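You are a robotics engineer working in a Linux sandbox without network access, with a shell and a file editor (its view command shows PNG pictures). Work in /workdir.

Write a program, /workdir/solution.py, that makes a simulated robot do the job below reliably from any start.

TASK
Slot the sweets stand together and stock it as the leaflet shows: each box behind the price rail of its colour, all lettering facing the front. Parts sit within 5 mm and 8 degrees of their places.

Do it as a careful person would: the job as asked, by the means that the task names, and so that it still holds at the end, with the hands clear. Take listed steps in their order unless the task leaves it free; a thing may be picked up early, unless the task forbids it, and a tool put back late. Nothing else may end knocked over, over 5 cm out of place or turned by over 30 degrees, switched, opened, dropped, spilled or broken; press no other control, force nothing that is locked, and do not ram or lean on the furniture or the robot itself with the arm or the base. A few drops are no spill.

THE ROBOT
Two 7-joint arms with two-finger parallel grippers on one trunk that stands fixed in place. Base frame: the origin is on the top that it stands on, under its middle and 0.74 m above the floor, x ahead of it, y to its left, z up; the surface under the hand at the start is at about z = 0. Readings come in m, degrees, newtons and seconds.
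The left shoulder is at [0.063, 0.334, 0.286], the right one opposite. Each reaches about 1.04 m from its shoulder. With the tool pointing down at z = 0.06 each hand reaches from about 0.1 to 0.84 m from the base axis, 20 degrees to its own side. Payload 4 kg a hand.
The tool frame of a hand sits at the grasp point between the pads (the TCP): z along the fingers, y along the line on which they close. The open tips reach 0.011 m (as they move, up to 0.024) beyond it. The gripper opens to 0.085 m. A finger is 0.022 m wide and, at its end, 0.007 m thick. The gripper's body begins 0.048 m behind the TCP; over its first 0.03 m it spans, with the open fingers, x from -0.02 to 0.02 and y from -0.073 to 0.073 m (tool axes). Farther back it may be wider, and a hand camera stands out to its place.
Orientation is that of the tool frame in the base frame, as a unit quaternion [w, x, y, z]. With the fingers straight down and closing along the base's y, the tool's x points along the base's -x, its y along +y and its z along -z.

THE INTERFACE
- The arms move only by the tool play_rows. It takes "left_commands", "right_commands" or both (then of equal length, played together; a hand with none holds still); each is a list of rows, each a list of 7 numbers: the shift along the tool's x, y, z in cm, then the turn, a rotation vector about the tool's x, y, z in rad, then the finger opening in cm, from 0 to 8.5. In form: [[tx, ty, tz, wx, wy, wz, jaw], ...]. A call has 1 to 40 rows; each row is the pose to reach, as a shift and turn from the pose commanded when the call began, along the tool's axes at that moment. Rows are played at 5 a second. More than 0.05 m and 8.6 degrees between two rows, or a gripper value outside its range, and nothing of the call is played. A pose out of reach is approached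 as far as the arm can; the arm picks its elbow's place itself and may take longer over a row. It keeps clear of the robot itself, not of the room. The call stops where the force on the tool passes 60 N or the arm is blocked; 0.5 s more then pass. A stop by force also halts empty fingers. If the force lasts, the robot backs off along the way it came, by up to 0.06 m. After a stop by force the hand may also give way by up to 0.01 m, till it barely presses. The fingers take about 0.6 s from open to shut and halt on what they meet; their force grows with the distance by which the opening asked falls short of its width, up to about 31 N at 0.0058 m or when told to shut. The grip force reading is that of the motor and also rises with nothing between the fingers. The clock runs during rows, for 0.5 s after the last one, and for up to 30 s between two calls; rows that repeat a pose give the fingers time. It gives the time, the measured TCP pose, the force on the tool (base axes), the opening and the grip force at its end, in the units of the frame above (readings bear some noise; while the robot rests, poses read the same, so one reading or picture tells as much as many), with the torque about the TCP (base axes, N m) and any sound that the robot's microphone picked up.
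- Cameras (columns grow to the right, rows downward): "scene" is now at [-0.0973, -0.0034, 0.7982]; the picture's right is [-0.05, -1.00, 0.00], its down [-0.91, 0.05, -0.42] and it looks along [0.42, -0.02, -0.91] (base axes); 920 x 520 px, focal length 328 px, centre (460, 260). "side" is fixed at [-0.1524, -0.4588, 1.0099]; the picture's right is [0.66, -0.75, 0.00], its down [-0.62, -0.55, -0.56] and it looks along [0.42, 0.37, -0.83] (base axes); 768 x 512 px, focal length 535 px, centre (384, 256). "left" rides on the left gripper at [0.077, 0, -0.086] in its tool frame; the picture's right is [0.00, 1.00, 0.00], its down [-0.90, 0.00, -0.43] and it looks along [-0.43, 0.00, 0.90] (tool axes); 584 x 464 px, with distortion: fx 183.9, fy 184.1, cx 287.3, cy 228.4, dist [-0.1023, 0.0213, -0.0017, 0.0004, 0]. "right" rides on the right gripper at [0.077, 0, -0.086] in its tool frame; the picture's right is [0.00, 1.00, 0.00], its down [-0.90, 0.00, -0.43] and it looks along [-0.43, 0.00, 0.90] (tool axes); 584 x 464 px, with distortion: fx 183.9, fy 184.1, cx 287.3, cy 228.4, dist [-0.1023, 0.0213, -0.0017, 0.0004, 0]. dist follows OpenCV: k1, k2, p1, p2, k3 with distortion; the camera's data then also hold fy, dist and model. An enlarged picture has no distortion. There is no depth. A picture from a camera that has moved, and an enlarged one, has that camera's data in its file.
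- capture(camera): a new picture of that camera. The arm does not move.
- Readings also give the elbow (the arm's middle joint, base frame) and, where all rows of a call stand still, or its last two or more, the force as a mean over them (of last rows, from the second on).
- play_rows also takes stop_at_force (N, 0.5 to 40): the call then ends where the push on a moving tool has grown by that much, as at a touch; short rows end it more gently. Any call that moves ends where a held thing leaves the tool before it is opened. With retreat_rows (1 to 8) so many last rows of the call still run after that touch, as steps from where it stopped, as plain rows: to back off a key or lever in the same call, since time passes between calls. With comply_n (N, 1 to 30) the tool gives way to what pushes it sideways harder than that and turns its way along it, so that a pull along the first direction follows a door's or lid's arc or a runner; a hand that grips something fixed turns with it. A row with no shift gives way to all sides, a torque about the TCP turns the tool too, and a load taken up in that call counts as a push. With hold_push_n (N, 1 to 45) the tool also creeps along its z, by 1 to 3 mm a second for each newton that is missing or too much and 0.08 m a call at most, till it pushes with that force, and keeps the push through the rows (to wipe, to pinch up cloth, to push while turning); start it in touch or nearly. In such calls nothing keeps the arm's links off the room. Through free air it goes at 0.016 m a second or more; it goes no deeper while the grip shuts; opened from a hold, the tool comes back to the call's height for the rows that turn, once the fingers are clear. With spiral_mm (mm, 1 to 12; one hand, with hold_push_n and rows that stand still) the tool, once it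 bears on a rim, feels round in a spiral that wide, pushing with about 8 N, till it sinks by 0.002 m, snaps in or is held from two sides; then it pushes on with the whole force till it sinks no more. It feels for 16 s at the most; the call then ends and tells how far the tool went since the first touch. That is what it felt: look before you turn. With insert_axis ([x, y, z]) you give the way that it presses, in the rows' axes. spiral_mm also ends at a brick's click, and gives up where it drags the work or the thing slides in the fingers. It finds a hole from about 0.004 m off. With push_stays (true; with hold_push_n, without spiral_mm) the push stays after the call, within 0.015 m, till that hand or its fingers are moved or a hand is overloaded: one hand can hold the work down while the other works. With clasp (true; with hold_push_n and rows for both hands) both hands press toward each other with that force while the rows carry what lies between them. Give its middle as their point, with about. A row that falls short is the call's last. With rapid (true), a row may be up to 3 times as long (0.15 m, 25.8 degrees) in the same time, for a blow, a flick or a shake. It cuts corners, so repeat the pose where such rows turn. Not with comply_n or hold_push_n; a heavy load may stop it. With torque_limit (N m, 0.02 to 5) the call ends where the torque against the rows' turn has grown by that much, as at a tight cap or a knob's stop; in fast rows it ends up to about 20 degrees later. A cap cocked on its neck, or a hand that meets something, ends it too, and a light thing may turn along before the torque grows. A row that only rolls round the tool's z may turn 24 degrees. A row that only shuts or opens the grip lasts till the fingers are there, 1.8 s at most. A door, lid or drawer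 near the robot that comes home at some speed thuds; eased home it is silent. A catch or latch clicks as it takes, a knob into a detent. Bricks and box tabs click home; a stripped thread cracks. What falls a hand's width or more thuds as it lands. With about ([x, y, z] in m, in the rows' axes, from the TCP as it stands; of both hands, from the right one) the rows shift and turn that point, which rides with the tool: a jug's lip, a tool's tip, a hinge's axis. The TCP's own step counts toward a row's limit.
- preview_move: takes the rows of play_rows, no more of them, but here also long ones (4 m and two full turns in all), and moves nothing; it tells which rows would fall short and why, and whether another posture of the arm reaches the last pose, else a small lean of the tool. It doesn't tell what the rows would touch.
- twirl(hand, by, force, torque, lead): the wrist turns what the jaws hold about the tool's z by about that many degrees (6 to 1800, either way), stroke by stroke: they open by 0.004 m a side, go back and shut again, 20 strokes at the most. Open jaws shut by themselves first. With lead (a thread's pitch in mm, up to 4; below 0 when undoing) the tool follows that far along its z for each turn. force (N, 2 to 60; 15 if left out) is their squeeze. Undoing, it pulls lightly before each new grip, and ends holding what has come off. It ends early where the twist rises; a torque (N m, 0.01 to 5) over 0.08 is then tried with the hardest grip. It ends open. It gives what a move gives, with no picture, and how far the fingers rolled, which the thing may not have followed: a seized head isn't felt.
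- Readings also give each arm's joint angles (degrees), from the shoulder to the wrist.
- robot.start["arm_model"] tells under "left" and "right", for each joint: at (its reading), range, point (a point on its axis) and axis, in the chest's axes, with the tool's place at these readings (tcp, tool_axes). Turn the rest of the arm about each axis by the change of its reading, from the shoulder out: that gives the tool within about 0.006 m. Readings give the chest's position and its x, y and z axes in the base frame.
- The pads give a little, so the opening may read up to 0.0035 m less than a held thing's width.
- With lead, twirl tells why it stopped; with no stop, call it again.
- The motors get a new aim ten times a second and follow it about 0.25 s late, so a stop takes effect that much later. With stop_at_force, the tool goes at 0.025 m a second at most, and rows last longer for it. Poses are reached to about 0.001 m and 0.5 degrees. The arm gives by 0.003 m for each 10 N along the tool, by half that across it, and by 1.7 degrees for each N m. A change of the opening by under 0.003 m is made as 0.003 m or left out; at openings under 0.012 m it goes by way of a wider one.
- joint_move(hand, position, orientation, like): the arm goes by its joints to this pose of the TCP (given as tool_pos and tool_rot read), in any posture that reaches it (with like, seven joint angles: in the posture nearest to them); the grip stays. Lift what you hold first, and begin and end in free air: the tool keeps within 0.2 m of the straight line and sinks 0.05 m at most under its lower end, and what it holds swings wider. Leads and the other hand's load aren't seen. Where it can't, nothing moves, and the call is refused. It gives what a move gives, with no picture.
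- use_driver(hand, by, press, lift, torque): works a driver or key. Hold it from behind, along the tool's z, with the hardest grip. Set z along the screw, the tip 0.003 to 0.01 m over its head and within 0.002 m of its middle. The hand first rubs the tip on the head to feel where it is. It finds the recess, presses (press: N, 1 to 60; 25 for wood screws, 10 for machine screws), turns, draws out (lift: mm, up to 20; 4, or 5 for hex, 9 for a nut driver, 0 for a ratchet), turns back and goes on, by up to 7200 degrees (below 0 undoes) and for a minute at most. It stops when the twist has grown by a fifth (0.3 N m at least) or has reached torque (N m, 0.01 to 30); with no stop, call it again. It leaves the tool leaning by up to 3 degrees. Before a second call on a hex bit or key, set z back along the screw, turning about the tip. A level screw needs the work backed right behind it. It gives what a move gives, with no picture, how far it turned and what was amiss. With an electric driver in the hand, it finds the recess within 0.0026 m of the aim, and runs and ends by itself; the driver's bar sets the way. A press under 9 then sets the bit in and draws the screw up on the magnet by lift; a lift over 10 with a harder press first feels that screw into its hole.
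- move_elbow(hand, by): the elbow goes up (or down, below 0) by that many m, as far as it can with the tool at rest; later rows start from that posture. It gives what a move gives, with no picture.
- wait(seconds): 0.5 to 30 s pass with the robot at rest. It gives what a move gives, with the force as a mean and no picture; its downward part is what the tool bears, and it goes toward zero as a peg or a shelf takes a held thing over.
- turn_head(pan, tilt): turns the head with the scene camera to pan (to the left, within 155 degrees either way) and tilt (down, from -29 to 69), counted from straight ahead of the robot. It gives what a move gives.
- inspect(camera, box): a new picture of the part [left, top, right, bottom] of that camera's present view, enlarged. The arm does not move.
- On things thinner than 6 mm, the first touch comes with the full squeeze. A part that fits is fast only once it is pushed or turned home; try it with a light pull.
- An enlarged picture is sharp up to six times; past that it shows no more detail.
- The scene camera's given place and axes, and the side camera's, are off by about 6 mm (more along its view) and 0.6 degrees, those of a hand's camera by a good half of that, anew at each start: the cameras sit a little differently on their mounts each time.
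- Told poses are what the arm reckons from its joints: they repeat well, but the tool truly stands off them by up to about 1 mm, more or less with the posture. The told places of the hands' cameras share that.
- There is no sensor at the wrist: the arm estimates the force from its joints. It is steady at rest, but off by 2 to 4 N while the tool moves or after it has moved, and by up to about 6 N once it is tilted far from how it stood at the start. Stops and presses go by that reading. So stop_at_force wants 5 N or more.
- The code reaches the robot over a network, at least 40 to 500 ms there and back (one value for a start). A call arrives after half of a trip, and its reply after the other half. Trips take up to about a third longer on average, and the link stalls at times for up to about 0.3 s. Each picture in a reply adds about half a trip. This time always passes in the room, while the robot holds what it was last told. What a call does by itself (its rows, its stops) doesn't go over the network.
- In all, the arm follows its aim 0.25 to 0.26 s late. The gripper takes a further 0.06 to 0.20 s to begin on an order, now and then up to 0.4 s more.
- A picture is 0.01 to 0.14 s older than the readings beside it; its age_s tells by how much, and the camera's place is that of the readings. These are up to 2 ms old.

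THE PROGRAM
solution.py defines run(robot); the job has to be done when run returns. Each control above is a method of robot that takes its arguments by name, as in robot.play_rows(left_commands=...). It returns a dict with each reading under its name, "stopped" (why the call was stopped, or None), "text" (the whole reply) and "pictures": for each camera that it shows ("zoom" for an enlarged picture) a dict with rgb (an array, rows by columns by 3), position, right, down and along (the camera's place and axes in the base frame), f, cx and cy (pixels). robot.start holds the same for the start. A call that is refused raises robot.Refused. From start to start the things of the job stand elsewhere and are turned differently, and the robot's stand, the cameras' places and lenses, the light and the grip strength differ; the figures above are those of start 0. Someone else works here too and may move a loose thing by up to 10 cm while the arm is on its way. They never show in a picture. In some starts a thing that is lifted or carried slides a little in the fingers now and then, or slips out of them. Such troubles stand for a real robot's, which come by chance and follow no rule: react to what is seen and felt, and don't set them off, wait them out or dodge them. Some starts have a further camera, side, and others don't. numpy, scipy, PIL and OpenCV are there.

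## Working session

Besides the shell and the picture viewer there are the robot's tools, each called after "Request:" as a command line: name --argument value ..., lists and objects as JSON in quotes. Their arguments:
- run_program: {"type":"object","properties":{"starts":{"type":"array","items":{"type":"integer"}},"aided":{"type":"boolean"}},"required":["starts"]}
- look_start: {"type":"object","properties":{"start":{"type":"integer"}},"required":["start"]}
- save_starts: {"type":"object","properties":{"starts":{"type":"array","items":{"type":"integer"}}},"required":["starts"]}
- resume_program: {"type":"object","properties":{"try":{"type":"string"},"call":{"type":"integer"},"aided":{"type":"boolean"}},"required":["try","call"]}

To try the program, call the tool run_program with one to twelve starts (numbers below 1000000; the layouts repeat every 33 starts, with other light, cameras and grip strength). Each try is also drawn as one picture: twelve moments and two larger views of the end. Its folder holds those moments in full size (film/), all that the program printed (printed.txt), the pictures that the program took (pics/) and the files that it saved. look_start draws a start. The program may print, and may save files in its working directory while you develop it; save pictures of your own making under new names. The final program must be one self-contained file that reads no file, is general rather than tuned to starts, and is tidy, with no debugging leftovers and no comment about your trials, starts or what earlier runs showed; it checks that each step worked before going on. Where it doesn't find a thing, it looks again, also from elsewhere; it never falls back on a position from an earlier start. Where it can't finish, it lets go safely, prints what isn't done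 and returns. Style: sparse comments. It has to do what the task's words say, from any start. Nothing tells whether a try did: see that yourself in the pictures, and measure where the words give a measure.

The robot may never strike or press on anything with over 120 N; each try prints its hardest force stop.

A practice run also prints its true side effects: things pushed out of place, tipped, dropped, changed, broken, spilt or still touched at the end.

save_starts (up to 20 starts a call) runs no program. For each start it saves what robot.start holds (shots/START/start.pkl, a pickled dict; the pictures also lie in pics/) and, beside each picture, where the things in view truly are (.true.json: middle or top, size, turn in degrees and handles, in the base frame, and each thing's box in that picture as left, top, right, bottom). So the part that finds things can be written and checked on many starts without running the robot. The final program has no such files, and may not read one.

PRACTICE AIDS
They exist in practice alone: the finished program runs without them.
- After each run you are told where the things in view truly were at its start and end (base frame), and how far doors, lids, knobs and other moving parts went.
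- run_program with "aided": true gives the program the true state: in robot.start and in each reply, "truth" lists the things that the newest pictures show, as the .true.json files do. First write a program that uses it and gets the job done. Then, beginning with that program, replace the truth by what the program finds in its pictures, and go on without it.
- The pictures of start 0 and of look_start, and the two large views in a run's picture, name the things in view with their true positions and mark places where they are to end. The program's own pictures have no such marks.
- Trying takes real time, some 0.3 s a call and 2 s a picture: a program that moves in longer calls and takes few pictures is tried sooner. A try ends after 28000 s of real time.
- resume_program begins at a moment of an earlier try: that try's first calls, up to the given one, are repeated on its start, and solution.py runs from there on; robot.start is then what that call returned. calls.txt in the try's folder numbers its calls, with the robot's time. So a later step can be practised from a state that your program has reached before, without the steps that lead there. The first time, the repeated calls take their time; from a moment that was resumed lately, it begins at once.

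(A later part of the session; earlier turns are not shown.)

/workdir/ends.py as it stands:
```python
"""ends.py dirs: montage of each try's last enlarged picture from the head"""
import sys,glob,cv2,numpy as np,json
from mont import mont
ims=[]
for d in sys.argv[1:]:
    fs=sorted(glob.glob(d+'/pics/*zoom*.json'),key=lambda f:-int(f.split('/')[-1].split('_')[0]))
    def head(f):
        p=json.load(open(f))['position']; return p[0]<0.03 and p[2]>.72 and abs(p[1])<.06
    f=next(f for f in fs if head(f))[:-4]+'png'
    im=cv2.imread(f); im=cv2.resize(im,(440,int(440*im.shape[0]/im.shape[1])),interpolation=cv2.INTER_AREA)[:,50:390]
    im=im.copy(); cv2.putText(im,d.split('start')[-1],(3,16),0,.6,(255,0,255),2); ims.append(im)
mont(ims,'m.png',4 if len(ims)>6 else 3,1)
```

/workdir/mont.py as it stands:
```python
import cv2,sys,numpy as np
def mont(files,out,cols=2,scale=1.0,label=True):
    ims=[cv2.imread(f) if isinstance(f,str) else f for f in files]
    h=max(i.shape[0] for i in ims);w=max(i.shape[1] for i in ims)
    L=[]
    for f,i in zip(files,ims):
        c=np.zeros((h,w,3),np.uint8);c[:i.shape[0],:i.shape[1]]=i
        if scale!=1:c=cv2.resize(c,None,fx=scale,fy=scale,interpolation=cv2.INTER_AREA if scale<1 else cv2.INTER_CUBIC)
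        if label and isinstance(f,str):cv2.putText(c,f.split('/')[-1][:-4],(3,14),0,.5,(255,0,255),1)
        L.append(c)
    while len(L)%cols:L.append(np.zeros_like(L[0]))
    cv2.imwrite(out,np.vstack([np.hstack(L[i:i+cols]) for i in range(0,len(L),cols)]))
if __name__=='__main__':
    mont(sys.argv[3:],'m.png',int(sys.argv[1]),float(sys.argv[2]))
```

Request:
run_program --starts '[64,84,85,86,87,88,90,91,93,95,96,98]' --aided false

```text
start 64: the program ran to its end; ended at 826 s after 419 calls; force stops 0; side effects: none; picture: runs/022_start64/film.png
truly, at the start (base frame, m): stepped side middle [0.417, -0.356, 0.106], turned -83.0 degrees; stepped side middle [0.461, -0.35, 0.106], turned -83.0 degrees; white shelf middle [0.123, 0.226, 0.013], turned 7.0 degrees; red price rail middle [0.286, -0.372, 0.023], turned -83.0 degrees; toffee box middle [0.261, -0.001, 0.028], turned -99.0 degrees; toffee box middle [0.126, -0.09, 0.028], turned 164.0 degrees; toffee box middle [0.189, 0.15, 0.028], turned -80.0 degrees; white shelf middle [0.301, 0.309, 0.018], turned -80.0 degrees; green price rail middle [0.33, -0.367, 0.023], turned -83.0 degrees; mint box middle [0.267, -0.155, 0.028], turned -72.0 degrees; mint box middle [0.189, 0.077, 0.028], turned -138.0 degrees; mint box middle [0.191, -0.146, 0.028], turned -155.0 degrees; white shelf middle [0.442, 0.336, 0.017], turned -95.0 degrees; blue price rail middle [0.243, -0.378, 0.023], turned -83.0 degrees; gum box middle [0.315, 0.129, 0.028], turned -66.0 degrees; gum box middle [0.193, 0.012, 0.028], turned -113.0 degrees
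truly, at the end (base frame, m): stepped side middle [0.418, 0.058, 0.11], turned 0.0 degrees; stepped side middle [0.417, -0.138, 0.11], turned 0.0 degrees; white shelf middle [0.466, -0.04, 0.118], turned -90.0 degrees; red price rail middle [0.324, -0.04, 0.057], turned -90.0 degrees; toffee box middle [0.351, 0.023, 0.074], turned -90.0 degrees; toffee box middle [0.351, -0.039, 0.074], turned 90.0 degrees; toffee box middle [0.35, -0.102, 0.074], turned -90.0 degrees; white shelf middle [0.345, -0.039, 0.046], turned -90.0 degrees; green price rail middle [0.384, -0.04, 0.093], turned -90.0 degrees; mint box middle [0.41, -0.04, 0.11], turned -91.0 degrees; mint box middle [0.411, 0.023, 0.11], turned -90.0 degrees; mint box middle [0.411, -0.102, 0.11], turned -90.0 degrees; white shelf middle [0.406, -0.039, 0.082], turned -90.0 degrees; blue price rail middle [0.444, -0.04, 0.129], turned -90.0 degrees; gum box middle [0.47, -0.039, 0.146], turned -90.0 degrees; gum box middle [0.47, -0.101, 0.146], turned -90.0 degrees
The stand is assembled and stocked.
sim 825 s, real 2950 s, cpu 57

start 84: the program ran to its end; ended at 769 s after 453 calls; force stops 0; side effects: none; picture: runs/022_start84/film.png
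truly, at the start (base frame, m): stepped side middle [0.449, -0.427, 0.106], turned -94.0 degrees; stepped side middle [0.493, -0.429, 0.106], turned -94.0 degrees; white shelf middle [0.155, 0.131, 0.012], turned 37.0 degrees; red price rail middle [0.317, -0.418, 0.023], turned -94.0 degrees; toffee box middle [0.262, -0.117, 0.028], turned -75.0 degrees; toffee box middle [0.175, -0.32, 0.028], turned -101.0 degrees; toffee box middle [0.141, -0.044, 0.028], turned -101.0 degrees; white shelf middle [0.303, 0.134, 0.018], turned -96.0 degrees; green price rail middle [0.361, -0.421, 0.023], turned -94.0 degrees; mint box middle [0.251, -0.233, 0.028], turned -88.0 degrees; mint box middle [0.205, -0.012, 0.028], turned -96.0 degrees; mint box middle [0.139, -0.107, 0.028], turned -70.0 degrees; white shelf middle [0.393, 0.125, 0.018], turned -96.0 degrees; blue price rail middle [0.273, -0.415, 0.023], turned -94.0 degrees; gum box middle [0.261, -0.034, 0.028], turned -97.0 degrees; gum box middle [0.187, -0.174, 0.028], turned -21.0 degrees
truly, at the end (base frame, m): stepped side middle [0.417, -0.042, 0.11], turned 0.0 degrees; stepped side middle [0.417, -0.238, 0.11], turned 0.0 degrees; white shelf middle [0.465, -0.14, 0.118], turned -90.0 degrees; red price rail middle [0.324, -0.139, 0.057], turned -90.0 degrees; toffee box middle [0.35, -0.077, 0.074], turned -90.0 degrees; toffee box middle [0.351, -0.202, 0.074], turned 90.0 degrees; toffee box middle [0.35, -0.139, 0.074], turned -90.0 degrees; white shelf middle [0.345, -0.139, 0.046], turned -90.0 degrees; green price rail middle [0.384, -0.14, 0.093], turned -90.0 degrees; mint box middle [0.411, -0.078, 0.11], turned -90.0 degrees; mint box middle [0.41, -0.141, 0.11], turned -90.0 degrees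; mint box middle [0.411, -0.203, 0.11], turned -90.0 degrees; white shelf middle [0.405, -0.141, 0.082], turned -90.0 degrees; blue price rail middle [0.445, -0.14, 0.129], turned -90.0 degrees; gum box middle [0.471, -0.078, 0.146], turned -90.0 degrees; gum box middle [0.47, -0.14, 0.146], turned -90.0 degrees
The stand is assembled and stocked.
sim 768 s, real 2838 s, cpu 59

start 85: the program ran to its end; ended at 913 s after 499 calls; force stops 0; side effects: none; picture: runs/022_start85/film.png
truly, at the start (base frame, m): stepped side middle [0.409, -0.614, 0.106], turned -102.0 degrees; stepped side middle [0.452, -0.624, 0.106], turned -102.0 degrees; white shelf middle [0.169, 0.123, 0.006], turned 50.0 degrees; red price rail middle [0.28, -0.587, 0.023], turned -102.0 degrees; toffee box middle [0.264, -0.205, 0.028], turned -107.0 degrees; toffee box middle [0.175, -0.394, 0.028], turned -64.0 degrees; toffee box middle [0.143, -0.107, 0.028], turned -76.0 degrees; white shelf middle [0.329, 0.025, 0.018], turned -93.0 degrees; green price rail middle [0.323, -0.596, 0.023], turned -102.0 degrees; mint box middle [0.257, -0.39, 0.028], turned -101.0 degrees; mint box middle [0.14, -0.248, 0.028], turned -74.0 degrees; mint box middle [0.16, -0.315, 0.028], turned -113.0 degrees; white shelf middle [0.467, 0.033, 0.014], turned 88.0 degrees; blue price rail middle [0.237, -0.578, 0.023], turned -102.0 degrees; gum box middle [0.253, -0.128, 0.028], turned -63.0 degrees; gum box middle [0.163, -0.179, 0.028], turned -115.0 degrees
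truly, at the end (base frame, m): stepped side middle [0.417, -0.338, 0.11], turned 0.0 degrees; stepped side middle [0.417, -0.142, 0.11], turned 0.0 degrees; white shelf middle [0.465, -0.24, 0.118], turned -90.0 degrees; red price rail middle [0.324, -0.24, 0.057], turned -90.0 degrees; toffee box middle [0.351, -0.177, 0.074], turned -90.0 degrees; toffee box middle [0.35, -0.302, 0.074], turned 90.0 degrees; toffee box middle [0.35, -0.239, 0.074], turned -90.0 degrees; white shelf middle [0.345, -0.239, 0.046], turned -90.0 degrees; green price rail middle [0.384, -0.239, 0.093], turned -90.0 degrees; mint box middle [0.41, -0.301, 0.11], turned -89.0 degrees; mint box middle [0.41, -0.177, 0.11], turned 90.0 degrees; mint box middle [0.41, -0.239, 0.11], turned 90.0 degrees; white shelf middle [0.405, -0.239, 0.082], turned -90.0 degrees; blue price rail middle [0.444, -0.24, 0.129], turned -90.0 degrees; gum box middle [0.47, -0.178, 0.146], turned 90.0 degrees; gum box middle [0.47, -0.24, 0.146], turned -90.0 degrees
The stand is assembled and stocked.
sim 913 s, real 3329 s, cpu 74

start 86: the program ran to its end; ended at 740 s after 421 calls; force stops 0; side effects: none; picture: runs/022_start86/film.png
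truly, at the start (base frame, m): stepped side middle [0.455, -0.4, 0.106], turned -93.0 degrees; stepped side middle [0.499, -0.402, 0.106], turned -93.0 degrees; white shelf middle [0.176, 0.206, 0.016], turned 21.0 degrees; red price rail middle [0.323, -0.394, 0.023], turned -93.0 degrees; toffee box middle [0.26, -0.018, 0.028], turned -92.0 degrees; toffee box middle [0.132, -0.128, 0.028], turned -57.0 degrees; toffee box middle [0.123, 0.041, 0.028], turned -106.0 degrees; white shelf middle [0.339, 0.262, 0.018], turned -101.0 degrees; green price rail middle [0.367, -0.396, 0.023], turned -93.0 degrees; mint box middle [0.287, -0.21, 0.028], turned -85.0 degrees; mint box middle [0.181, 0.062, 0.028], turned -87.0 degrees; mint box middle [0.215, -0.219, 0.028], turned -93.0 degrees; white shelf middle [0.452, 0.235, 0.018], turned -73.0 degrees; blue price rail middle [0.279, -0.392, 0.023], turned -93.0 degrees; gum box middle [0.233, 0.056, 0.028], turned -100.0 degrees; gum box middle [0.173, -0.026, 0.028], turned -57.0 degrees
truly, at the end (base frame, m): stepped side middle [0.417, -0.138, 0.11], turned 0.0 degrees; stepped side middle [0.417, 0.058, 0.11], turned 0.0 degrees; white shelf middle [0.344, -0.039, 0.046], turned -90.0 degrees; red price rail middle [0.323, -0.039, 0.057], turned -90.0 degrees; toffee box middle [0.349, 0.023, 0.074], turned -90.0 degrees; toffee box middle [0.349, -0.04, 0.074], turned -90.0 degrees; toffee box middle [0.349, -0.101, 0.074], turned -90.0 degrees; white shelf middle [0.404, -0.04, 0.082], turned -90.0 degrees; green price rail middle [0.383, -0.04, 0.093], turned -90.0 degrees; mint box middle [0.409, -0.04, 0.11], turned -90.0 degrees; mint box middle [0.41, 0.023, 0.11], turned -90.0 degrees; mint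 box middle [0.409, -0.102, 0.11], turned -90.0 degrees; white shelf middle [0.465, -0.039, 0.118], turned -90.0 degrees; blue price rail middle [0.443, -0.04, 0.129], turned -90.0 degrees; gum box middle [0.47, -0.101, 0.146], turned -90.0 degrees; gum box middle [0.47, -0.039, 0.146], turned -90.0 degrees
The stand is assembled and stocked.
sim 739 s, real 2707 s, cpu 50

start 87: the program ran to its end; ended at 777 s after 440 calls; force stops 0; side effects: none; picture: runs/022_start87/film.png
truly, at the start (base frame, m): stepped side middle [0.336, -0.582, 0.106], turned -94.0 degrees; stepped side middle [0.38, -0.585, 0.106], turned -94.0 degrees; white shelf middle [0.145, 0.095, 0.018], turned -109.0 degrees; red price rail middle [0.205, -0.573, 0.023], turned -94.0 degrees; toffee box middle [0.264, -0.207, 0.028], turned -82.0 degrees; toffee box middle [0.144, -0.388, 0.028], turned -91.0 degrees; toffee box middle [0.116, -0.219, 0.028], turned -56.0 degrees; white shelf middle [0.249, 0.066, 0.018], turned -97.0 degrees; green price rail middle [0.248, -0.576, 0.023], turned -94.0 degrees; mint box middle [0.272, -0.372, 0.028], turned -87.0 degrees; mint box middle [0.194, -0.129, 0.028], turned -108.0 degrees; mint box middle [0.217, -0.335, 0.028], turned -96.0 degrees; white shelf middle [0.339, 0.056, 0.018], turned -97.0 degrees; blue price rail middle [0.161, -0.57, 0.023], turned -94.0 degrees; gum box middle [0.259, -0.127, 0.028], turned -77.0 degrees; gum box middle [0.16, -0.299, 0.028], turned -93.0 degrees
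truly, at the end (base frame, m): stepped side middle [0.417, -0.338, 0.11], turned 0.0 degrees; stepped side middle [0.417, -0.142, 0.11], turned 0.0 degrees; white shelf middle [0.465, -0.24, 0.118], turned -90.0 degrees; red price rail middle [0.324, -0.24, 0.057], turned -90.0 degrees; toffee box middle [0.351, -0.179, 0.074], turned -90.0 degrees; toffee box middle [0.35, -0.302, 0.074], turned 90.0 degrees; toffee box middle [0.35, -0.241, 0.074], turned 90.0 degrees; white shelf middle [0.405, -0.24, 0.082], turned -90.0 degrees; green price rail middle [0.383, -0.24, 0.093], turned -91.0 degrees; mint box middle [0.409, -0.302, 0.11], turned 89.0 degrees; mint box middle [0.41, -0.177, 0.11], turned -90.0 degrees; mint box middle [0.41, -0.24, 0.11], turned 90.0 degrees; white shelf middle [0.345, -0.24, 0.046], turned -90.0 degrees; blue price rail middle [0.444, -0.239, 0.129], turned -90.0 degrees; gum box middle [0.47, -0.178, 0.146], turned 89.0 degrees; gum box middle [0.47, -0.24, 0.146], turned 90.0 degrees
The stand is assembled and stocked.
sim 777 s, real 2881 s, cpu 54

start 88: the program ran to its end; ended at 901 s after 453 calls; force stops 0; side effects: none; picture: runs/022_start88/film.png
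truly, at the start (base frame, m): stepped side middle [0.391, -0.496, 0.106], turned -105.0 degrees; stepped side middle [0.434, -0.508, 0.106], turned -105.0 degrees; white shelf middle [0.132, 0.185, 0.009], turned 20.0 degrees; red price rail middle [0.264, -0.462, 0.023], turned -105.0 degrees; toffee box middle [0.254, -0.096, 0.028], turned -90.0 degrees; toffee box middle [0.147, -0.283, 0.028], turned -128.0 degrees; toffee box middle [0.149, 0.004, 0.028], turned -113.0 degrees; white shelf middle [0.325, 0.204, 0.018], turned -96.0 degrees; green price rail middle [0.306, -0.473, 0.023], turned -105.0 degrees; mint box middle [0.241, -0.278, 0.028], turned -85.0 degrees; mint box middle [0.245, 0.051, 0.028], turned -102.0 degrees; mint box middle [0.151, -0.208, 0.028], turned -78.0 degrees; white shelf middle [0.456, 0.169, 0.016], turned 74.0 degrees; blue price rail middle [0.221, -0.45, 0.023], turned -105.0 degrees; gum box middle [0.303, 0.022, 0.028], turned -76.0 degrees; gum box middle [0.198, -0.107, 0.028], turned -63.0 degrees
truly, at the end (base frame, m): stepped side middle [0.418, -0.042, 0.11], turned 0.0 degrees; stepped side middle [0.417, -0.238, 0.11], turned 0.0 degrees; white shelf middle [0.406, -0.139, 0.082], turned -90.0 degrees; red price rail middle [0.324, -0.139, 0.057], turned -90.0 degrees; toffee box middle [0.35, -0.077, 0.074], turned -90.0 degrees; toffee box middle [0.35, -0.201, 0.074], turned -90.0 degrees; toffee box middle [0.349, -0.139, 0.074], turned -90.0 degrees; white shelf middle [0.345, -0.139, 0.046], turned -90.0 degrees; green price rail middle [0.384, -0.139, 0.093], turned -90.0 degrees; mint box middle [0.411, -0.139, 0.11], turned -90.0 degrees; mint box middle [0.41, -0.078, 0.11], turned -90.0 degrees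; mint box middle [0.41, -0.202, 0.11], turned 90.0 degrees; white shelf middle [0.466, -0.139, 0.118], turned -90.0 degrees; blue price rail middle [0.445, -0.139, 0.129], turned -90.0 degrees; gum box middle [0.47, -0.202, 0.146], turned -90.0 degrees; gum box middle [0.47, -0.139, 0.146], turned -90.0 degrees
The stand is assembled and stocked.
sim 900 s, real 3239 s, cpu 61

start 90: the program ran to its end; ended at 673 s after 418 calls; force stops 0; side effects: none; picture: runs/022_start90/film.png
truly, at the start (base frame, m): stepped side middle [0.439, -0.198, 0.106], turned -100.0 degrees; stepped side middle [0.482, -0.205, 0.106], turned -100.0 degrees; white shelf middle [0.148, 0.548, 0.012], turned -122.0 degrees; red price rail middle [0.309, -0.176, 0.023], turned -100.0 degrees; toffee box middle [0.259, 0.184, 0.028], turned -180.0 degrees; toffee box middle [0.198, 0.0, 0.028], turned 131.0 degrees; toffee box middle [0.198, 0.329, 0.028], turned 92.0 degrees; white shelf middle [0.327, 0.512, 0.018], turned -87.0 degrees; green price rail middle [0.352, -0.183, 0.023], turned -100.0 degrees; mint box middle [0.27, 0.011, 0.028], turned -102.0 degrees; mint box middle [0.309, 0.321, 0.028], turned -83.0 degrees; mint box middle [0.139, 0.15, 0.028], turned -90.0 degrees; white shelf middle [0.417, 0.517, 0.018], turned -87.0 degrees; blue price rail middle [0.265, -0.169, 0.023], turned -100.0 degrees; gum box middle [0.259, 0.259, 0.028], turned -66.0 degrees; gum box middle [0.205, 0.117, 0.028], turned -129.0 degrees
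truly, at the end (base frame, m): stepped side middle [0.417, 0.062, 0.11], turned 0.0 degrees; stepped side middle [0.417, 0.258, 0.11], turned 0.0 degrees; white shelf middle [0.465, 0.16, 0.118], turned -90.0 degrees; red price rail middle [0.323, 0.16, 0.057], turned -90.0 degrees; toffee box middle [0.349, 0.16, 0.074], turned -90.0 degrees; toffee box middle [0.349, 0.222, 0.074], turned 90.0 degrees; toffee box middle [0.349, 0.098, 0.074], turned 90.0 degrees; white shelf middle [0.404, 0.16, 0.082], turned -90.0 degrees; green price rail middle [0.383, 0.159, 0.093], turned -90.0 degrees; mint box middle [0.409, 0.159, 0.11], turned -90.0 degrees; mint box middle [0.409, 0.097, 0.11], turned -90.0 degrees; mint box middle [0.41, 0.222, 0.11], turned -90.0 degrees; white shelf middle [0.344, 0.161, 0.046], turned -90.0 degrees; blue price rail middle [0.443, 0.159, 0.129], turned -90.0 degrees; gum box middle [0.469, 0.222, 0.146], turned -90.0 degrees; gum box middle [0.47, 0.159, 0.146], turned -90.0 degrees
The stand is assembled and stocked.
sim 673 s, real 2553 s, cpu 56

start 91: the program ran to its end; ended at 812 s after 439 calls; force stops 0; side effects: none; picture: runs/022_start91/film.png
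truly, at the start (base frame, m): stepped side middle [0.409, -0.593, 0.106], turned -87.0 degrees; stepped side middle [0.453, -0.591, 0.106], turned -87.0 degrees; white shelf middle [0.182, 0.145, 0.013], turned -64.0 degrees; red price rail middle [0.277, -0.599, 0.023], turned -87.0 degrees; toffee box middle [0.253, -0.217, 0.028], turned 44.0 degrees; toffee box middle [0.186, -0.414, 0.028], turned -115.0 degrees; toffee box middle [0.163, -0.059, 0.028], turned -89.0 degrees; white shelf middle [0.4, -0.052, 0.006], turned 174.0 degrees; green price rail middle [0.321, -0.597, 0.023], turned -87.0 degrees; mint box middle [0.268, -0.412, 0.028], turned -67.0 degrees; mint box middle [0.248, -0.055, 0.028], turned -75.0 degrees; mint box middle [0.135, -0.241, 0.028], turned -76.0 degrees; white shelf middle [0.459, 0.146, 0.017], turned -110.0 degrees; blue price rail middle [0.233, -0.601, 0.023], turned -87.0 degrees; gum box middle [0.265, -0.133, 0.028], turned -79.0 degrees; gum box middle [0.198, -0.154, 0.028], turned -88.0 degrees
truly, at the end (base frame, m): stepped side middle [0.417, -0.338, 0.11], turned 0.0 degrees; stepped side middle [0.417, -0.142, 0.11], turned 0.0 degrees; white shelf middle [0.466, -0.241, 0.118], turned -90.0 degrees; red price rail middle [0.325, -0.24, 0.057], turned -90.0 degrees; toffee box middle [0.351, -0.241, 0.074], turned 90.0 degrees; toffee box middle [0.351, -0.302, 0.074], turned -90.0 degrees; toffee box middle [0.351, -0.178, 0.074], turned -90.0 degrees; white shelf middle [0.406, -0.241, 0.082], turned -90.0 degrees; green price rail middle [0.384, -0.24, 0.093], turned -90.0 degrees; mint box middle [0.41, -0.303, 0.11], turned 89.0 degrees; mint box middle [0.41, -0.179, 0.11], turned -90.0 degrees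; mint box middle [0.411, -0.241, 0.11], turned 90.0 degrees; white shelf middle [0.346, -0.24, 0.046], turned -90.0 degrees; blue price rail middle [0.444, -0.24, 0.129], turned -90.0 degrees; gum box middle [0.471, -0.178, 0.146], turned 90.0 degrees; gum box middle [0.471, -0.241, 0.146], turned -90.0 degrees
The stand is assembled and stocked.
sim 812 s, real 2953 s, cpu 56

start 93: the program ran to its end; ended at 768 s after 437 calls; force stops 0; side effects: none; picture: runs/022_start93/film.png
truly, at the start (base frame, m): stepped side middle [0.445, -0.563, 0.106], turned -90.0 degrees; stepped side middle [0.489, -0.563, 0.106], turned -90.0 degrees; white shelf middle [0.157, 0.109, 0.006], turned 61.0 degrees; red price rail middle [0.313, -0.564, 0.023], turned -90.0 degrees; toffee box middle [0.251, -0.19, 0.028], turned -84.0 degrees; toffee box middle [0.195, -0.39, 0.028], turned -58.0 degrees; toffee box middle [0.131, -0.161, 0.028], turned -118.0 degrees; white shelf middle [0.36, 0.017, 0.018], turned -90.0 degrees; green price rail middle [0.357, -0.563, 0.023], turned -90.0 degrees; mint box middle [0.291, -0.397, 0.028], turned -88.0 degrees; mint box middle [0.191, -0.179, 0.028], turned -94.0 degrees; mint box middle [0.19, -0.32, 0.028], turned -101.0 degrees; white shelf middle [0.462, 0.084, 0.018], turned -101.0 degrees; blue price rail middle [0.269, -0.564, 0.023], turned -90.0 degrees; gum box middle [0.25, -0.117, 0.028], turned -59.0 degrees; gum box middle [0.186, -0.256, 0.028], turned -106.0 degrees
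truly, at the end (base frame, m): stepped side middle [0.417, -0.338, 0.11], turned 0.0 degrees; stepped side middle [0.417, -0.142, 0.11], turned 0.0 degrees; white shelf middle [0.466, -0.239, 0.118], turned -90.0 degrees; red price rail middle [0.325, -0.24, 0.057], turned -90.0 degrees; toffee box middle [0.351, -0.177, 0.074], turned -90.0 degrees; toffee box middle [0.351, -0.301, 0.074], turned 90.0 degrees; toffee box middle [0.351, -0.239, 0.074], turned -90.0 degrees; white shelf middle [0.346, -0.239, 0.046], turned -90.0 degrees; green price rail middle [0.384, -0.239, 0.093], turned -90.0 degrees; mint box middle [0.41, -0.302, 0.11], turned 90.0 degrees; mint box middle [0.41, -0.177, 0.11], turned -90.0 degrees; mint box middle [0.41, -0.24, 0.11], turned 90.0 degrees; white shelf middle [0.405, -0.239, 0.082], turned -90.0 degrees; blue price rail middle [0.445, -0.239, 0.129], turned -90.0 degrees; gum box middle [0.471, -0.177, 0.146], turned 90.0 degrees; gum box middle [0.472, -0.301, 0.146], turned 90.0 degrees
The stand is assembled and stocked.
sim 768 s, real 2830 s, cpu 54

start 95: the program ran to its end; ended at 769 s after 411 calls; force stops 0; side effects: none; picture: runs/022_start95/film.png
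truly, at the start (base frame, m): stepped side middle [0.344, -0.571, 0.106], turned -93.0 degrees; stepped side middle [0.387, -0.574, 0.106], turned -93.0 degrees; white shelf middle [0.164, 0.111, 0.009], turned 143.0 degrees; red price rail middle [0.212, -0.564, 0.023], turned -93.0 degrees; toffee box middle [0.264, -0.195, 0.028], turned -80.0 degrees; toffee box middle [0.184, -0.382, 0.028], turned -99.0 degrees; toffee box middle [0.167, -0.081, 0.028], turned -86.0 degrees; white shelf middle [0.319, 0.097, 0.018], turned -79.0 degrees; green price rail middle [0.256, -0.566, 0.023], turned -93.0 degrees; mint box middle [0.247, -0.378, 0.028], turned -108.0 degrees; mint box middle [0.134, -0.244, 0.028], turned -65.0 degrees; mint box middle [0.177, -0.183, 0.028], turned -91.0 degrees; white shelf middle [0.407, 0.115, 0.018], turned -79.0 degrees; blue price rail middle [0.168, -0.561, 0.023], turned -93.0 degrees; gum box middle [0.224, -0.116, 0.028], turned -101.0 degrees; gum box middle [0.191, -0.287, 0.028], turned -81.0 degrees
truly, at the end (base frame, m): stepped side middle [0.418, -0.338, 0.11], turned 0.0 degrees; stepped side middle [0.417, -0.142, 0.11], turned 0.0 degrees; white shelf middle [0.466, -0.24, 0.118], turned -90.0 degrees; red price rail middle [0.325, -0.24, 0.057], turned -90.0 degrees; toffee box middle [0.351, -0.179, 0.074], turned -90.0 degrees; toffee box middle [0.351, -0.303, 0.074], turned -90.0 degrees; toffee box middle [0.351, -0.24, 0.074], turned -90.0 degrees; white shelf middle [0.406, -0.239, 0.082], turned -90.0 degrees; green price rail middle [0.384, -0.239, 0.093], turned -90.0 degrees; mint box middle [0.411, -0.301, 0.11], turned 90.0 degrees; mint box middle [0.41, -0.24, 0.11], turned 90.0 degrees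; mint box middle [0.41, -0.178, 0.11], turned -90.0 degrees; white shelf middle [0.346, -0.24, 0.046], turned -90.0 degrees; blue price rail middle [0.444, -0.241, 0.129], turned -90.0 degrees; gum box middle [0.47, -0.241, 0.146], turned -89.0 degrees; gum box middle [0.471, -0.303, 0.146], turned 91.0 degrees
The stand is assembled and stocked.
sim 768 s, real 2845 s, cpu 50

start 96: the program ran to its end; ended at 649 s after 399 calls; force stops 0; side effects: none; picture: runs/022_start96/film.png
truly, at the start (base frame, m): stepped side middle [0.33, -0.371, 0.106], turned -88.0 degrees; stepped side middle [0.374, -0.369, 0.106], turned -88.0 degrees; white shelf middle [0.252, 0.392, 0.017], turned -64.0 degrees; red price rail middle [0.198, -0.376, 0.023], turned -88.0 degrees; toffee box middle [0.254, -0.018, 0.028], turned -92.0 degrees; toffee box middle [0.184, -0.208, 0.028], turned -90.0 degrees; toffee box middle [0.307, 0.134, 0.028], turned 147.0 degrees; white shelf middle [0.384, 0.329, 0.018], turned -80.0 degrees; green price rail middle [0.242, -0.374, 0.023], turned -88.0 degrees; mint box middle [0.269, -0.168, 0.028], turned -87.0 degrees; mint box middle [0.15, 0.019, 0.028], turned -84.0 degrees; mint box middle [0.214, -0.145, 0.028], turned -95.0 degrees; white shelf middle [0.473, 0.344, 0.018], turned -80.0 degrees; blue price rail middle [0.155, -0.377, 0.023], turned -88.0 degrees; gum box middle [0.237, 0.119, 0.028], turned -102.0 degrees; gum box middle [0.231, 0.052, 0.028], turned -105.0 degrees
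truly, at the end (base frame, m): stepped side middle [0.417, -0.138, 0.11], turned 0.0 degrees; stepped side middle [0.417, 0.058, 0.11], turned 0.0 degrees; white shelf middle [0.465, -0.04, 0.118], turned -90.0 degrees; red price rail middle [0.323, -0.04, 0.057], turned -90.0 degrees; toffee box middle [0.35, 0.022, 0.074], turned -90.0 degrees; toffee box middle [0.35, -0.04, 0.074], turned -90.0 degrees; toffee box middle [0.35, -0.101, 0.074], turned 91.0 degrees; white shelf middle [0.345, -0.039, 0.046], turned -90.0 degrees; green price rail middle [0.383, -0.04, 0.093], turned -90.0 degrees; mint box middle [0.409, -0.039, 0.11], turned -90.0 degrees; mint box middle [0.409, 0.023, 0.11], turned -90.0 degrees; mint box middle [0.41, -0.101, 0.11], turned -89.0 degrees; white shelf middle [0.404, -0.039, 0.082], turned -90.0 degrees; blue price rail middle [0.443, -0.04, 0.129], turned -90.0 degrees; gum box middle [0.47, -0.039, 0.146], turned -90.0 degrees; gum box middle [0.469, 0.022, 0.146], turned -89.0 degrees
The stand is assembled and stocked.
sim 648 s, real 2430 s, cpu 47

start 98: the program ran to its end; ended at 773 s after 422 calls; force stops 0; side effects: none; picture: runs/022_start98/film.png
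truly, at the start (base frame, m): stepped side middle [0.377, -0.391, 0.106], turned -75.0 degrees; stepped side middle [0.42, -0.38, 0.106], turned -75.0 degrees; white shelf middle [0.044, 0.21, 0.006], turned -9.0 degrees; red price rail middle [0.25, -0.425, 0.023], turned -75.0 degrees; toffee box middle [0.201, -0.019, 0.028], turned 13.0 degrees; toffee box middle [0.103, -0.206, 0.028], turned -87.0 degrees; toffee box middle [0.074, 0.067, 0.028], turned -107.0 degrees; white shelf middle [0.279, 0.289, 0.018], turned 83.0 degrees; green price rail middle [0.292, -0.414, 0.023], turned -75.0 degrees; mint box middle [0.169, -0.17, 0.028], turned -86.0 degrees; mint box middle [0.129, 0.072, 0.028], turned -91.0 degrees; mint box middle [0.095, -0.134, 0.028], turned -163.0 degrees; white shelf middle [0.448, 0.249, 0.018], turned 89.0 degrees; blue price rail middle [0.207, -0.436, 0.023], turned -75.0 degrees; gum box middle [0.187, 0.049, 0.028], turned -105.0 degrees; gum box middle [0.134, -0.037, 0.028], turned -74.0 degrees
truly, at the end (base frame, m): stepped side middle [0.368, -0.138, 0.11], turned 0.0 degrees; stepped side middle [0.367, 0.058, 0.11], turned 0.0 degrees; white shelf middle [0.415, -0.039, 0.118], turned -90.0 degrees; red price rail middle [0.274, -0.039, 0.057], turned -90.0 degrees; toffee box middle [0.3, 0.023, 0.074], turned -90.0 degrees; toffee box middle [0.3, -0.039, 0.074], turned -89.0 degrees; toffee box middle [0.302, -0.101, 0.074], turned 90.0 degrees; white shelf middle [0.355, -0.039, 0.082], turned -89.0 degrees; green price rail middle [0.334, -0.04, 0.093], turned -89.0 degrees; mint box middle [0.36, -0.039, 0.11], turned -90.0 degrees; mint box middle [0.359, 0.023, 0.11], turned -89.0 degrees; mint box middle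 [0.36, -0.101, 0.11], turned -90.0 degrees; white shelf middle [0.296, -0.039, 0.046], turned -90.0 degrees; blue price rail middle [0.393, -0.04, 0.129], turned -90.0 degrees; gum box middle [0.421, -0.101, 0.146], turned -90.0 degrees; gum box middle [0.419, 0.022, 0.146], turned -90.0 degrees
The stand is assembled and stocked.
sim 773 s, real 2874 s, cpu 59
```

```bash
cd /workdir; python3 ends.py runs/022_*; cp m.png m_ends.png; for d in runs/022_*; do echo "$(basename $d): $(grep -c SETBACK $d/log.txt) setbacks: $(grep 'SETBACK\|UPRIGHT\|drag \|RELAY\|ASIDE' $d/log.txt | sed -E 's/^\[([0-9]+) [^]]*\]/\1/' | cut -c1-70 | tr '\n' ';')"; done; grep -h "\] scene\|prop leaflet" runs/022_*/log.txt | cut -c1-150 | head -40
```

```text
022_start64: 1 setbacks: 129 SETBACK a part is not where it was;
022_start84: 2 setbacks: 250 SETBACK the blue box slipped out of the left hand;290 plan ASIDE [ 188.52 -175.78    0.72    0.23   -0.14 -111.33] left ;326 SETBACK a part is not where it was;
022_start85: 3 setbacks: 121 SETBACK the white shelf slipped out of the left hand;172 SETBACK the white shelf slipped out of the right hand;438 SETBACK the red box slipped out of the left hand;
022_start86: 1 setbacks: 213 SETBACK the red rail slipped out of the left hand;
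022_start87: 1 setbacks: 363 SETBACK the fingers did not get hold of the red box;400 plan ASIDE [ 194.   -130.22    0.35   -0.01   -0.14  162.03] right;
022_start88: 1 setbacks: 206 SETBACK the red rail slipped out of the right hand;314 plan ASIDE [ 227.6  -177.46    0.68   -0.09   -0.33   -8.49] left ;420 plan ASIDE [ 227.6  -177.46    0.68   -0.49    0.14  171.51] left ;
022_start90: 1 setbacks: 127 SETBACK the fingers did not get hold of the white shelf;
022_start91: 1 setbacks: 251 SETBACK the blue box slipped out of the left hand;404 plan ASIDE [ 199.15 -153.94    0.95    0.31   -0.09 -177.31] left ;
022_start93: 1 setbacks: 275 SETBACK no free way for the left arm;
022_start95: 0 setbacks: 371 plan ASIDE [ 223.58 -115.89    0.22   -0.11   -0.02  169.39] right;
022_start96: 0 setbacks: 254 plan ASIDE [230.94  52.61   0.73  -0.11   0.15 164.85] right cost ;
022_start98: 1 setbacks: 233 SETBACK a part is not where it was;
[28 86s 263s] scene 0.8268206490888427 167.34849937558175 [-11.12   1.31  -5.76  -0.28  -0.48  -0.94] [np.float64(0.48), np.float64(0.83), np.float64(
[31 86s 326s] prop leaflet [114.58 382.66  -0.05  -1.08  20.76   4.72] 0.72 101
[137 312s 1080s] prop leaflet [119.84 313.79  -0.01  -1.05  23.99   4.96] 1.0 15
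[28 73s 221s] scene 0.8260656874484689 173.1433680891991 [-2.47  8.47 14.5   0.45  0.17 -0.14] [np.float64(0.83), np.float64(0.83), np.float64(0.82)]
[31 73s 275s] prop leaflet [160.41 245.43  -1.16  -0.34  26.35   1.92] 0.79 84
[260 442s 1684s] prop leaflet [ 95.07 242.69  -0.03  -0.16  24.     0.75] 0.03 1
[334 576s 2145s] prop leaflet [158.95 246.26   0.14  -0.26  25.55   1.51] 0.95 40
[29 77s 234s] scene 0.7699765053313503 153.07132925987244 [ -5.89 -10.65   6.07  -0.33  -0.58   0.22] [np.float64(0.77), np.float64(0.77), np.float64(
[32 77s 294s] prop leaflet [152.53 277.84  -0.99   0.35  27.07  -1.63] 0.75 86
[131 260s 904s] prop leaflet [148.13 277.62  -0.34   0.19  26.03  -1.3 ] 0.37 52
[182 362s 1291s] prop leaflet [151.12 278.05  -0.47   0.34  25.19  -1.6 ] 1.0 32
[448 812s 2979s] prop leaflet [151.19 276.17  -0.04   0.32  24.78  -1.55] 0.85 40
[32 97s 291s] scene 0.8501877787084918 172.07800641059876 [-1.97  9.89 -6.23  0.54 -0.09 -0.29] [np.float64(0.85), np.float64(0.85), np.float64(0.85)]
[35 97s 345s] prop leaflet [160.95 285.96   1.95  -0.64  19.11   2.71] 0.74 89
[225 423s 1511s] prop leaflet [130.21 213.39   1.93   3.68  23.07 -15.53] 0.47 11
[29 75s 229s] scene 0.8388766031749771 166.76866871118546 [-2.73 -2.88 10.53  0.08  0.24  0.48] [np.float64(0.84), np.float64(0.83), np.float64(0.84)]
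[32 75s 300s] prop leaflet [117.01 358.     0.03  -0.97  21.18   4.35] 0.67 92
[371 646s 2451s] prop leaflet [120.63 298.57   0.06  -0.98  24.06   4.34] 0.91 10
[28 76s 231s] scene 0.8407243419125789 176.21582206487656 [-2.3   2.23 11.1  -0.23 -0.7   0.59] [np.float64(0.84), np.float64(0.84), np.float64(0.84)]
[31 76s 290s] prop leaflet [161.55 283.62  -0.81   0.15  26.72  -0.6 ] 0.72 78
[215 433s 1610s] prop leaflet [ 25.38 387.27  -0.18   0.49  23.4   -2.15] 0.32 5
[228 467s 1734s] prop leaflet [154.98 286.69   0.39   0.11  24.75  -0.31] 0.64 36
[28 80s 240s] scene 0.8598672749508224 162.17096805572513 [ 4.09  0.27 -0.66  0.29  0.44 -0.06] [np.float64(0.86), np.float64(0.86), np.float64(0.86)]
[31 80s 313s] prop leaflet [165.73 243.7   -2.58  -0.26  27.55   1.96] 0.67 78
[135 252s 888s] prop leaflet [ 20.03 352.79  -3.23  -0.23  23.77   1.53] 0.29 15
[29 78s 236s] scene 0.7844785125082887 155.9543282866478 [ 1.8   1.25  0.88 -0.12 -0.22  0.08] [np.float64(0.78), np.float64(0.78), np.float64(0.78)]
[32 78s 299s] prop leaflet [151.75 333.69   1.48   0.38  20.29  -1.63] 0.78 99
[261 487s 1842s] prop leaflet [153.33 332.74  -0.27   0.38  24.41  -1.76] 1.0 56
[29 78s 230s] scene 0.8213190976043102 163.27823660373687 [-1.61 -9.72 -3.77  0.46 -0.13  0.25] [np.float64(0.82), np.float64(0.82), np.float64(0.82)]
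[32 78s 290s] prop leaflet [153.14 306.65   1.37   0.65  20.92  -2.76] 0.65 82
[290 505s 1933s] prop leaflet [151.1  305.     1.02   0.46  22.63  -1.82] 0.78 18
[29 85s 255s] scene 0.8053956722589566 160.11265964508058 [ -3.57  -2.26 -10.36   0.74   0.2   -0.17] [np.float64(0.8), np.float64(0.81), np.float64(0
[32 85s 332s] prop leaflet [136.78 362.16  -0.13   1.64  22.01  -7.17] 0.7 90
[28 85s 250s] scene 0.8605770837118032 174.18080174326897 [-5.94  2.91  0.11  1.19  0.37 -0.25] [np.float64(0.86), np.float64(0.86), np.float64(0.86)]
[31 85s 306s] prop leaflet [149.86 359.89   2.09   0.76  20.16  -2.96] 0.63 78
[28 86s 259s] scene 0.8865424874036208 179.43619945049286 [-7.88  6.81 -1.23 -0.06  0.23 -0.64] [np.float64(0.89), np.float64(0.89), np.float64(0.89)]
[31 86s 336s] prop leaflet [171.63 281.99   2.42  -0.02  20.08  -0.03] 0.87 106
[241 460s 1783s] prop leaflet [153.21 147.82   1.06   1.49  22.13  -6.18] 0.35 12
```

View /workdir/m_ends.png

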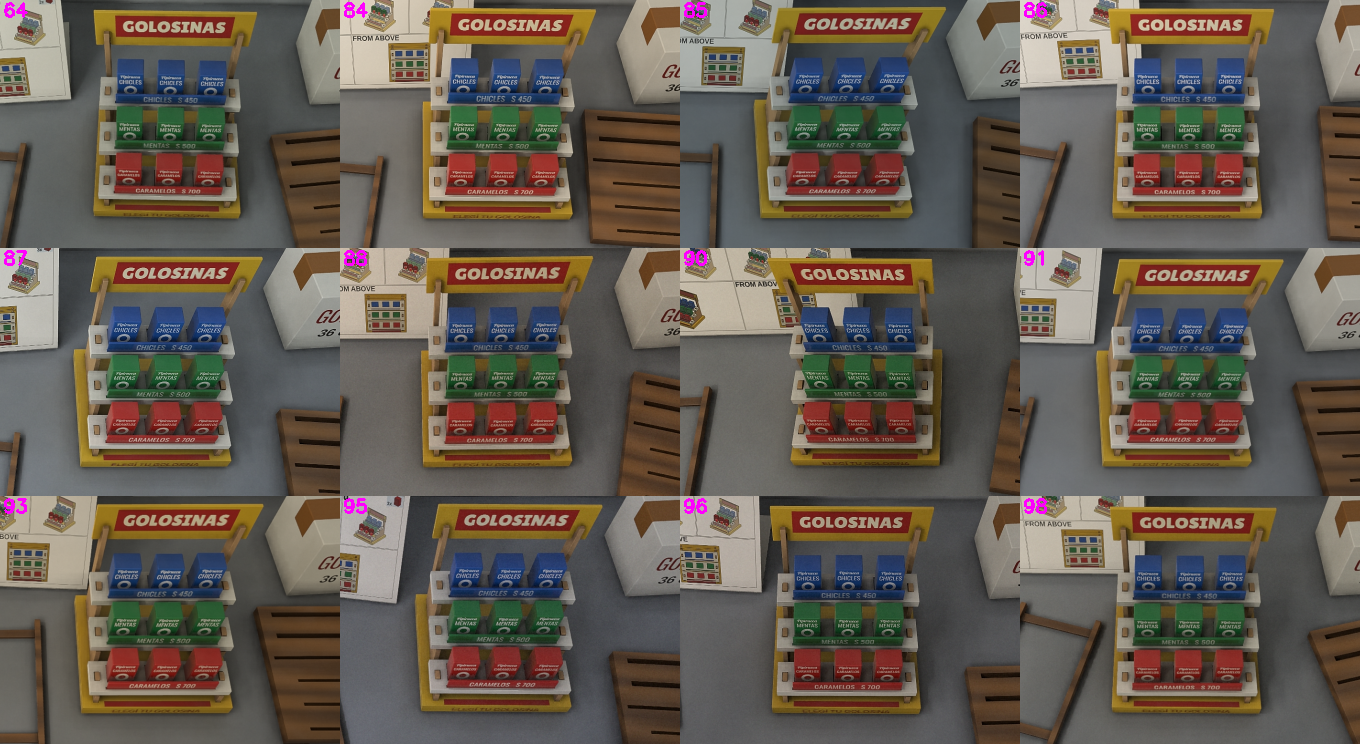

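```bash
cd /workdir && ls && ls runs | tail -30 && wc -l src/*.py && diff -r src old/src022 && echo same
```

```text
a.txt
b.txt
base_lib.py
bases.pkl
build.py
cases
cases.py
cases_make.py
cshow.py
ctest.py
dbg.py
droptest.py
ed.py
ends.py
fake.py
fk.sh
hk_head.py
hk_prop.py
hk_prop2.py
hk_slant.py
hk_slant2.py
hk_slant3.py
hk_slide.py
kview.py
lastrun.sh
lay.py
leantest.py
lf.sh
lg.sh
m.png
m0.png
m1.png
m18.png
m9.png
m_base.py
m_ends.png
m_hand.py
m_room.py
m_shelf.py
m_side.py
m_side2.py
m_side3.py
meas.py
mkdt.sh
mont.py
old
out
pics
replay.py
rph.py
runs
sb.sh
shots
sol.py
solution.py
src
start0
states
states.py
t_cal.py
t_cart.py
t_cart2.py
t_det.py
t_grab.py
t_head.py
t_hist.py
t_ik.py
t_ink.py
t_leaf.py
t_lean.py
t_lev.py
t_mast.py
t_over.py
t_plan.py
t_plans.py
t_px.py
t_rect.py
t_red.py
t_slip.py
t_slip2.py
t_stock.py
t_sway.py
t_tan.py
t_tilt.py
t_tilt2.py
t_tone.py
t_top.py
t_track.py
t_why.py
t_x.py
tr.py
tr_start12.pkl
tr_start16.pkl
xb.pkl
020_start146
020_start147
020_start148
020_start149
020_start150
020_start151
021_start177
021_start32
021_start51
021_start53
021_start54
021_start55
021_start56
021_start58
021_start59
021_start61
021_start63
021_start64
022_start64
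022_start84
022_start85
022_start86
022_start87
022_start88
022_start90
022_start91
022_start93
022_start95
022_start96
022_start98
    41 src/dev.py
   403 src/p1_geom.py
   561 src/p2_vision.py
   135 src/p3_robot.py
   315 src/p4_plan.py
   613 src/p5_job.py
   573 src/p6_job.py
     8 src/p9_run.py
  2649 total
same
```

```bash
cd /workdir && cat build.py && grep -n -B6 -A10 "no free way" runs/022_start93/log.txt | head -80
```

```text
import sys,re,glob,os
def source(dev=True):
    s='\n\n'.join(open(f).read() for f in sorted(glob.glob(os.environ.get('SRC','/workdir/src')+'/p*.py')))
    if not dev: s=''.join(l for l in s.splitlines(True) if not l.rstrip().endswith('#D'))
    return s
if __name__=='__main__':
    mode=sys.argv[1] if len(sys.argv)>1 else 'dev'
    if mode=='final': open('/workdir/solution.py','w').write(source(False))
    else:
        open('/workdir/sol.py','w').write(source()+'\n\ndef note(*a): pass\ndef keep(*a,**k): pass\n')
        if mode!='lib': open('/workdir/solution.py','w').write(source()+'\n\n'+open('/workdir/src/dev.py').read()+(open(sys.argv[2]).read() if len(sys.argv)>2 else ''))
269-[268 464s 1777s]   track green box [ 0.98 53.  ] [ 0.36 -0.18 -0.01 -0.07 -0.08  0.72]
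270-[268 464s 1777s]   track green box [ 0.96 49.  ] [ 1.92 -0.47 -0.06 -0.02  0.12  0.07]
271-[268 464s 1777s] keep 65 pick None
272-[272 468s 1793s]   gripped 39.6 [-0.8  1.4  1.8] [-0.46  0.18  0.1   0.07  0.12 -0.11]
273-[274 471s 1807s] route left 50 1 50 [ 69.  60.   0.  30.  28.  80. 109.] joints
274-[274 471s 1808s] REFUSED joint_move it found no way there; nothing moved
275:[275 475s 1824s] SETBACK no free way for the left arm
276-[275 475s 1824s] route left 0 1 50 [ 66.  67.   0.  36. -22.  97. -49.] joints
277-[275 475s 1828s] REFUSED joint_move it found no way there; nothing moved
278-[276 478s 1839s] route left 0 1 50 [ 66.  67.   0.  36. -22.  97. -49.] rows 7
279-[280 484s 1865s]     resync [-1.2  -0.28 -1.61  0.01  0.13  0.02]
280-[281 485s 1868s]     resync [ 1.04 -0.06  2.06  0.   -0.   -0.  ]
281-[282 486s 1874s]   lost blue box [ 185. -255.   29.]
282-[282 486s 1874s] route left 0 2 0 [  0. -25.   0.  70.   0. 105. -90.] joints
283-[285 492s 1894s]   sway -0.25 [ 1.78  0.28 -1.84 -0.11 -0.11 -0.25]
284-[285 492s 1894s]   anchor [  0.88 454.45   1.88   0.64]
285-[285 492s 1894s]   sway -0.25 [-4.1  -2.69  0.6  -0.07  0.2   0.24]
```

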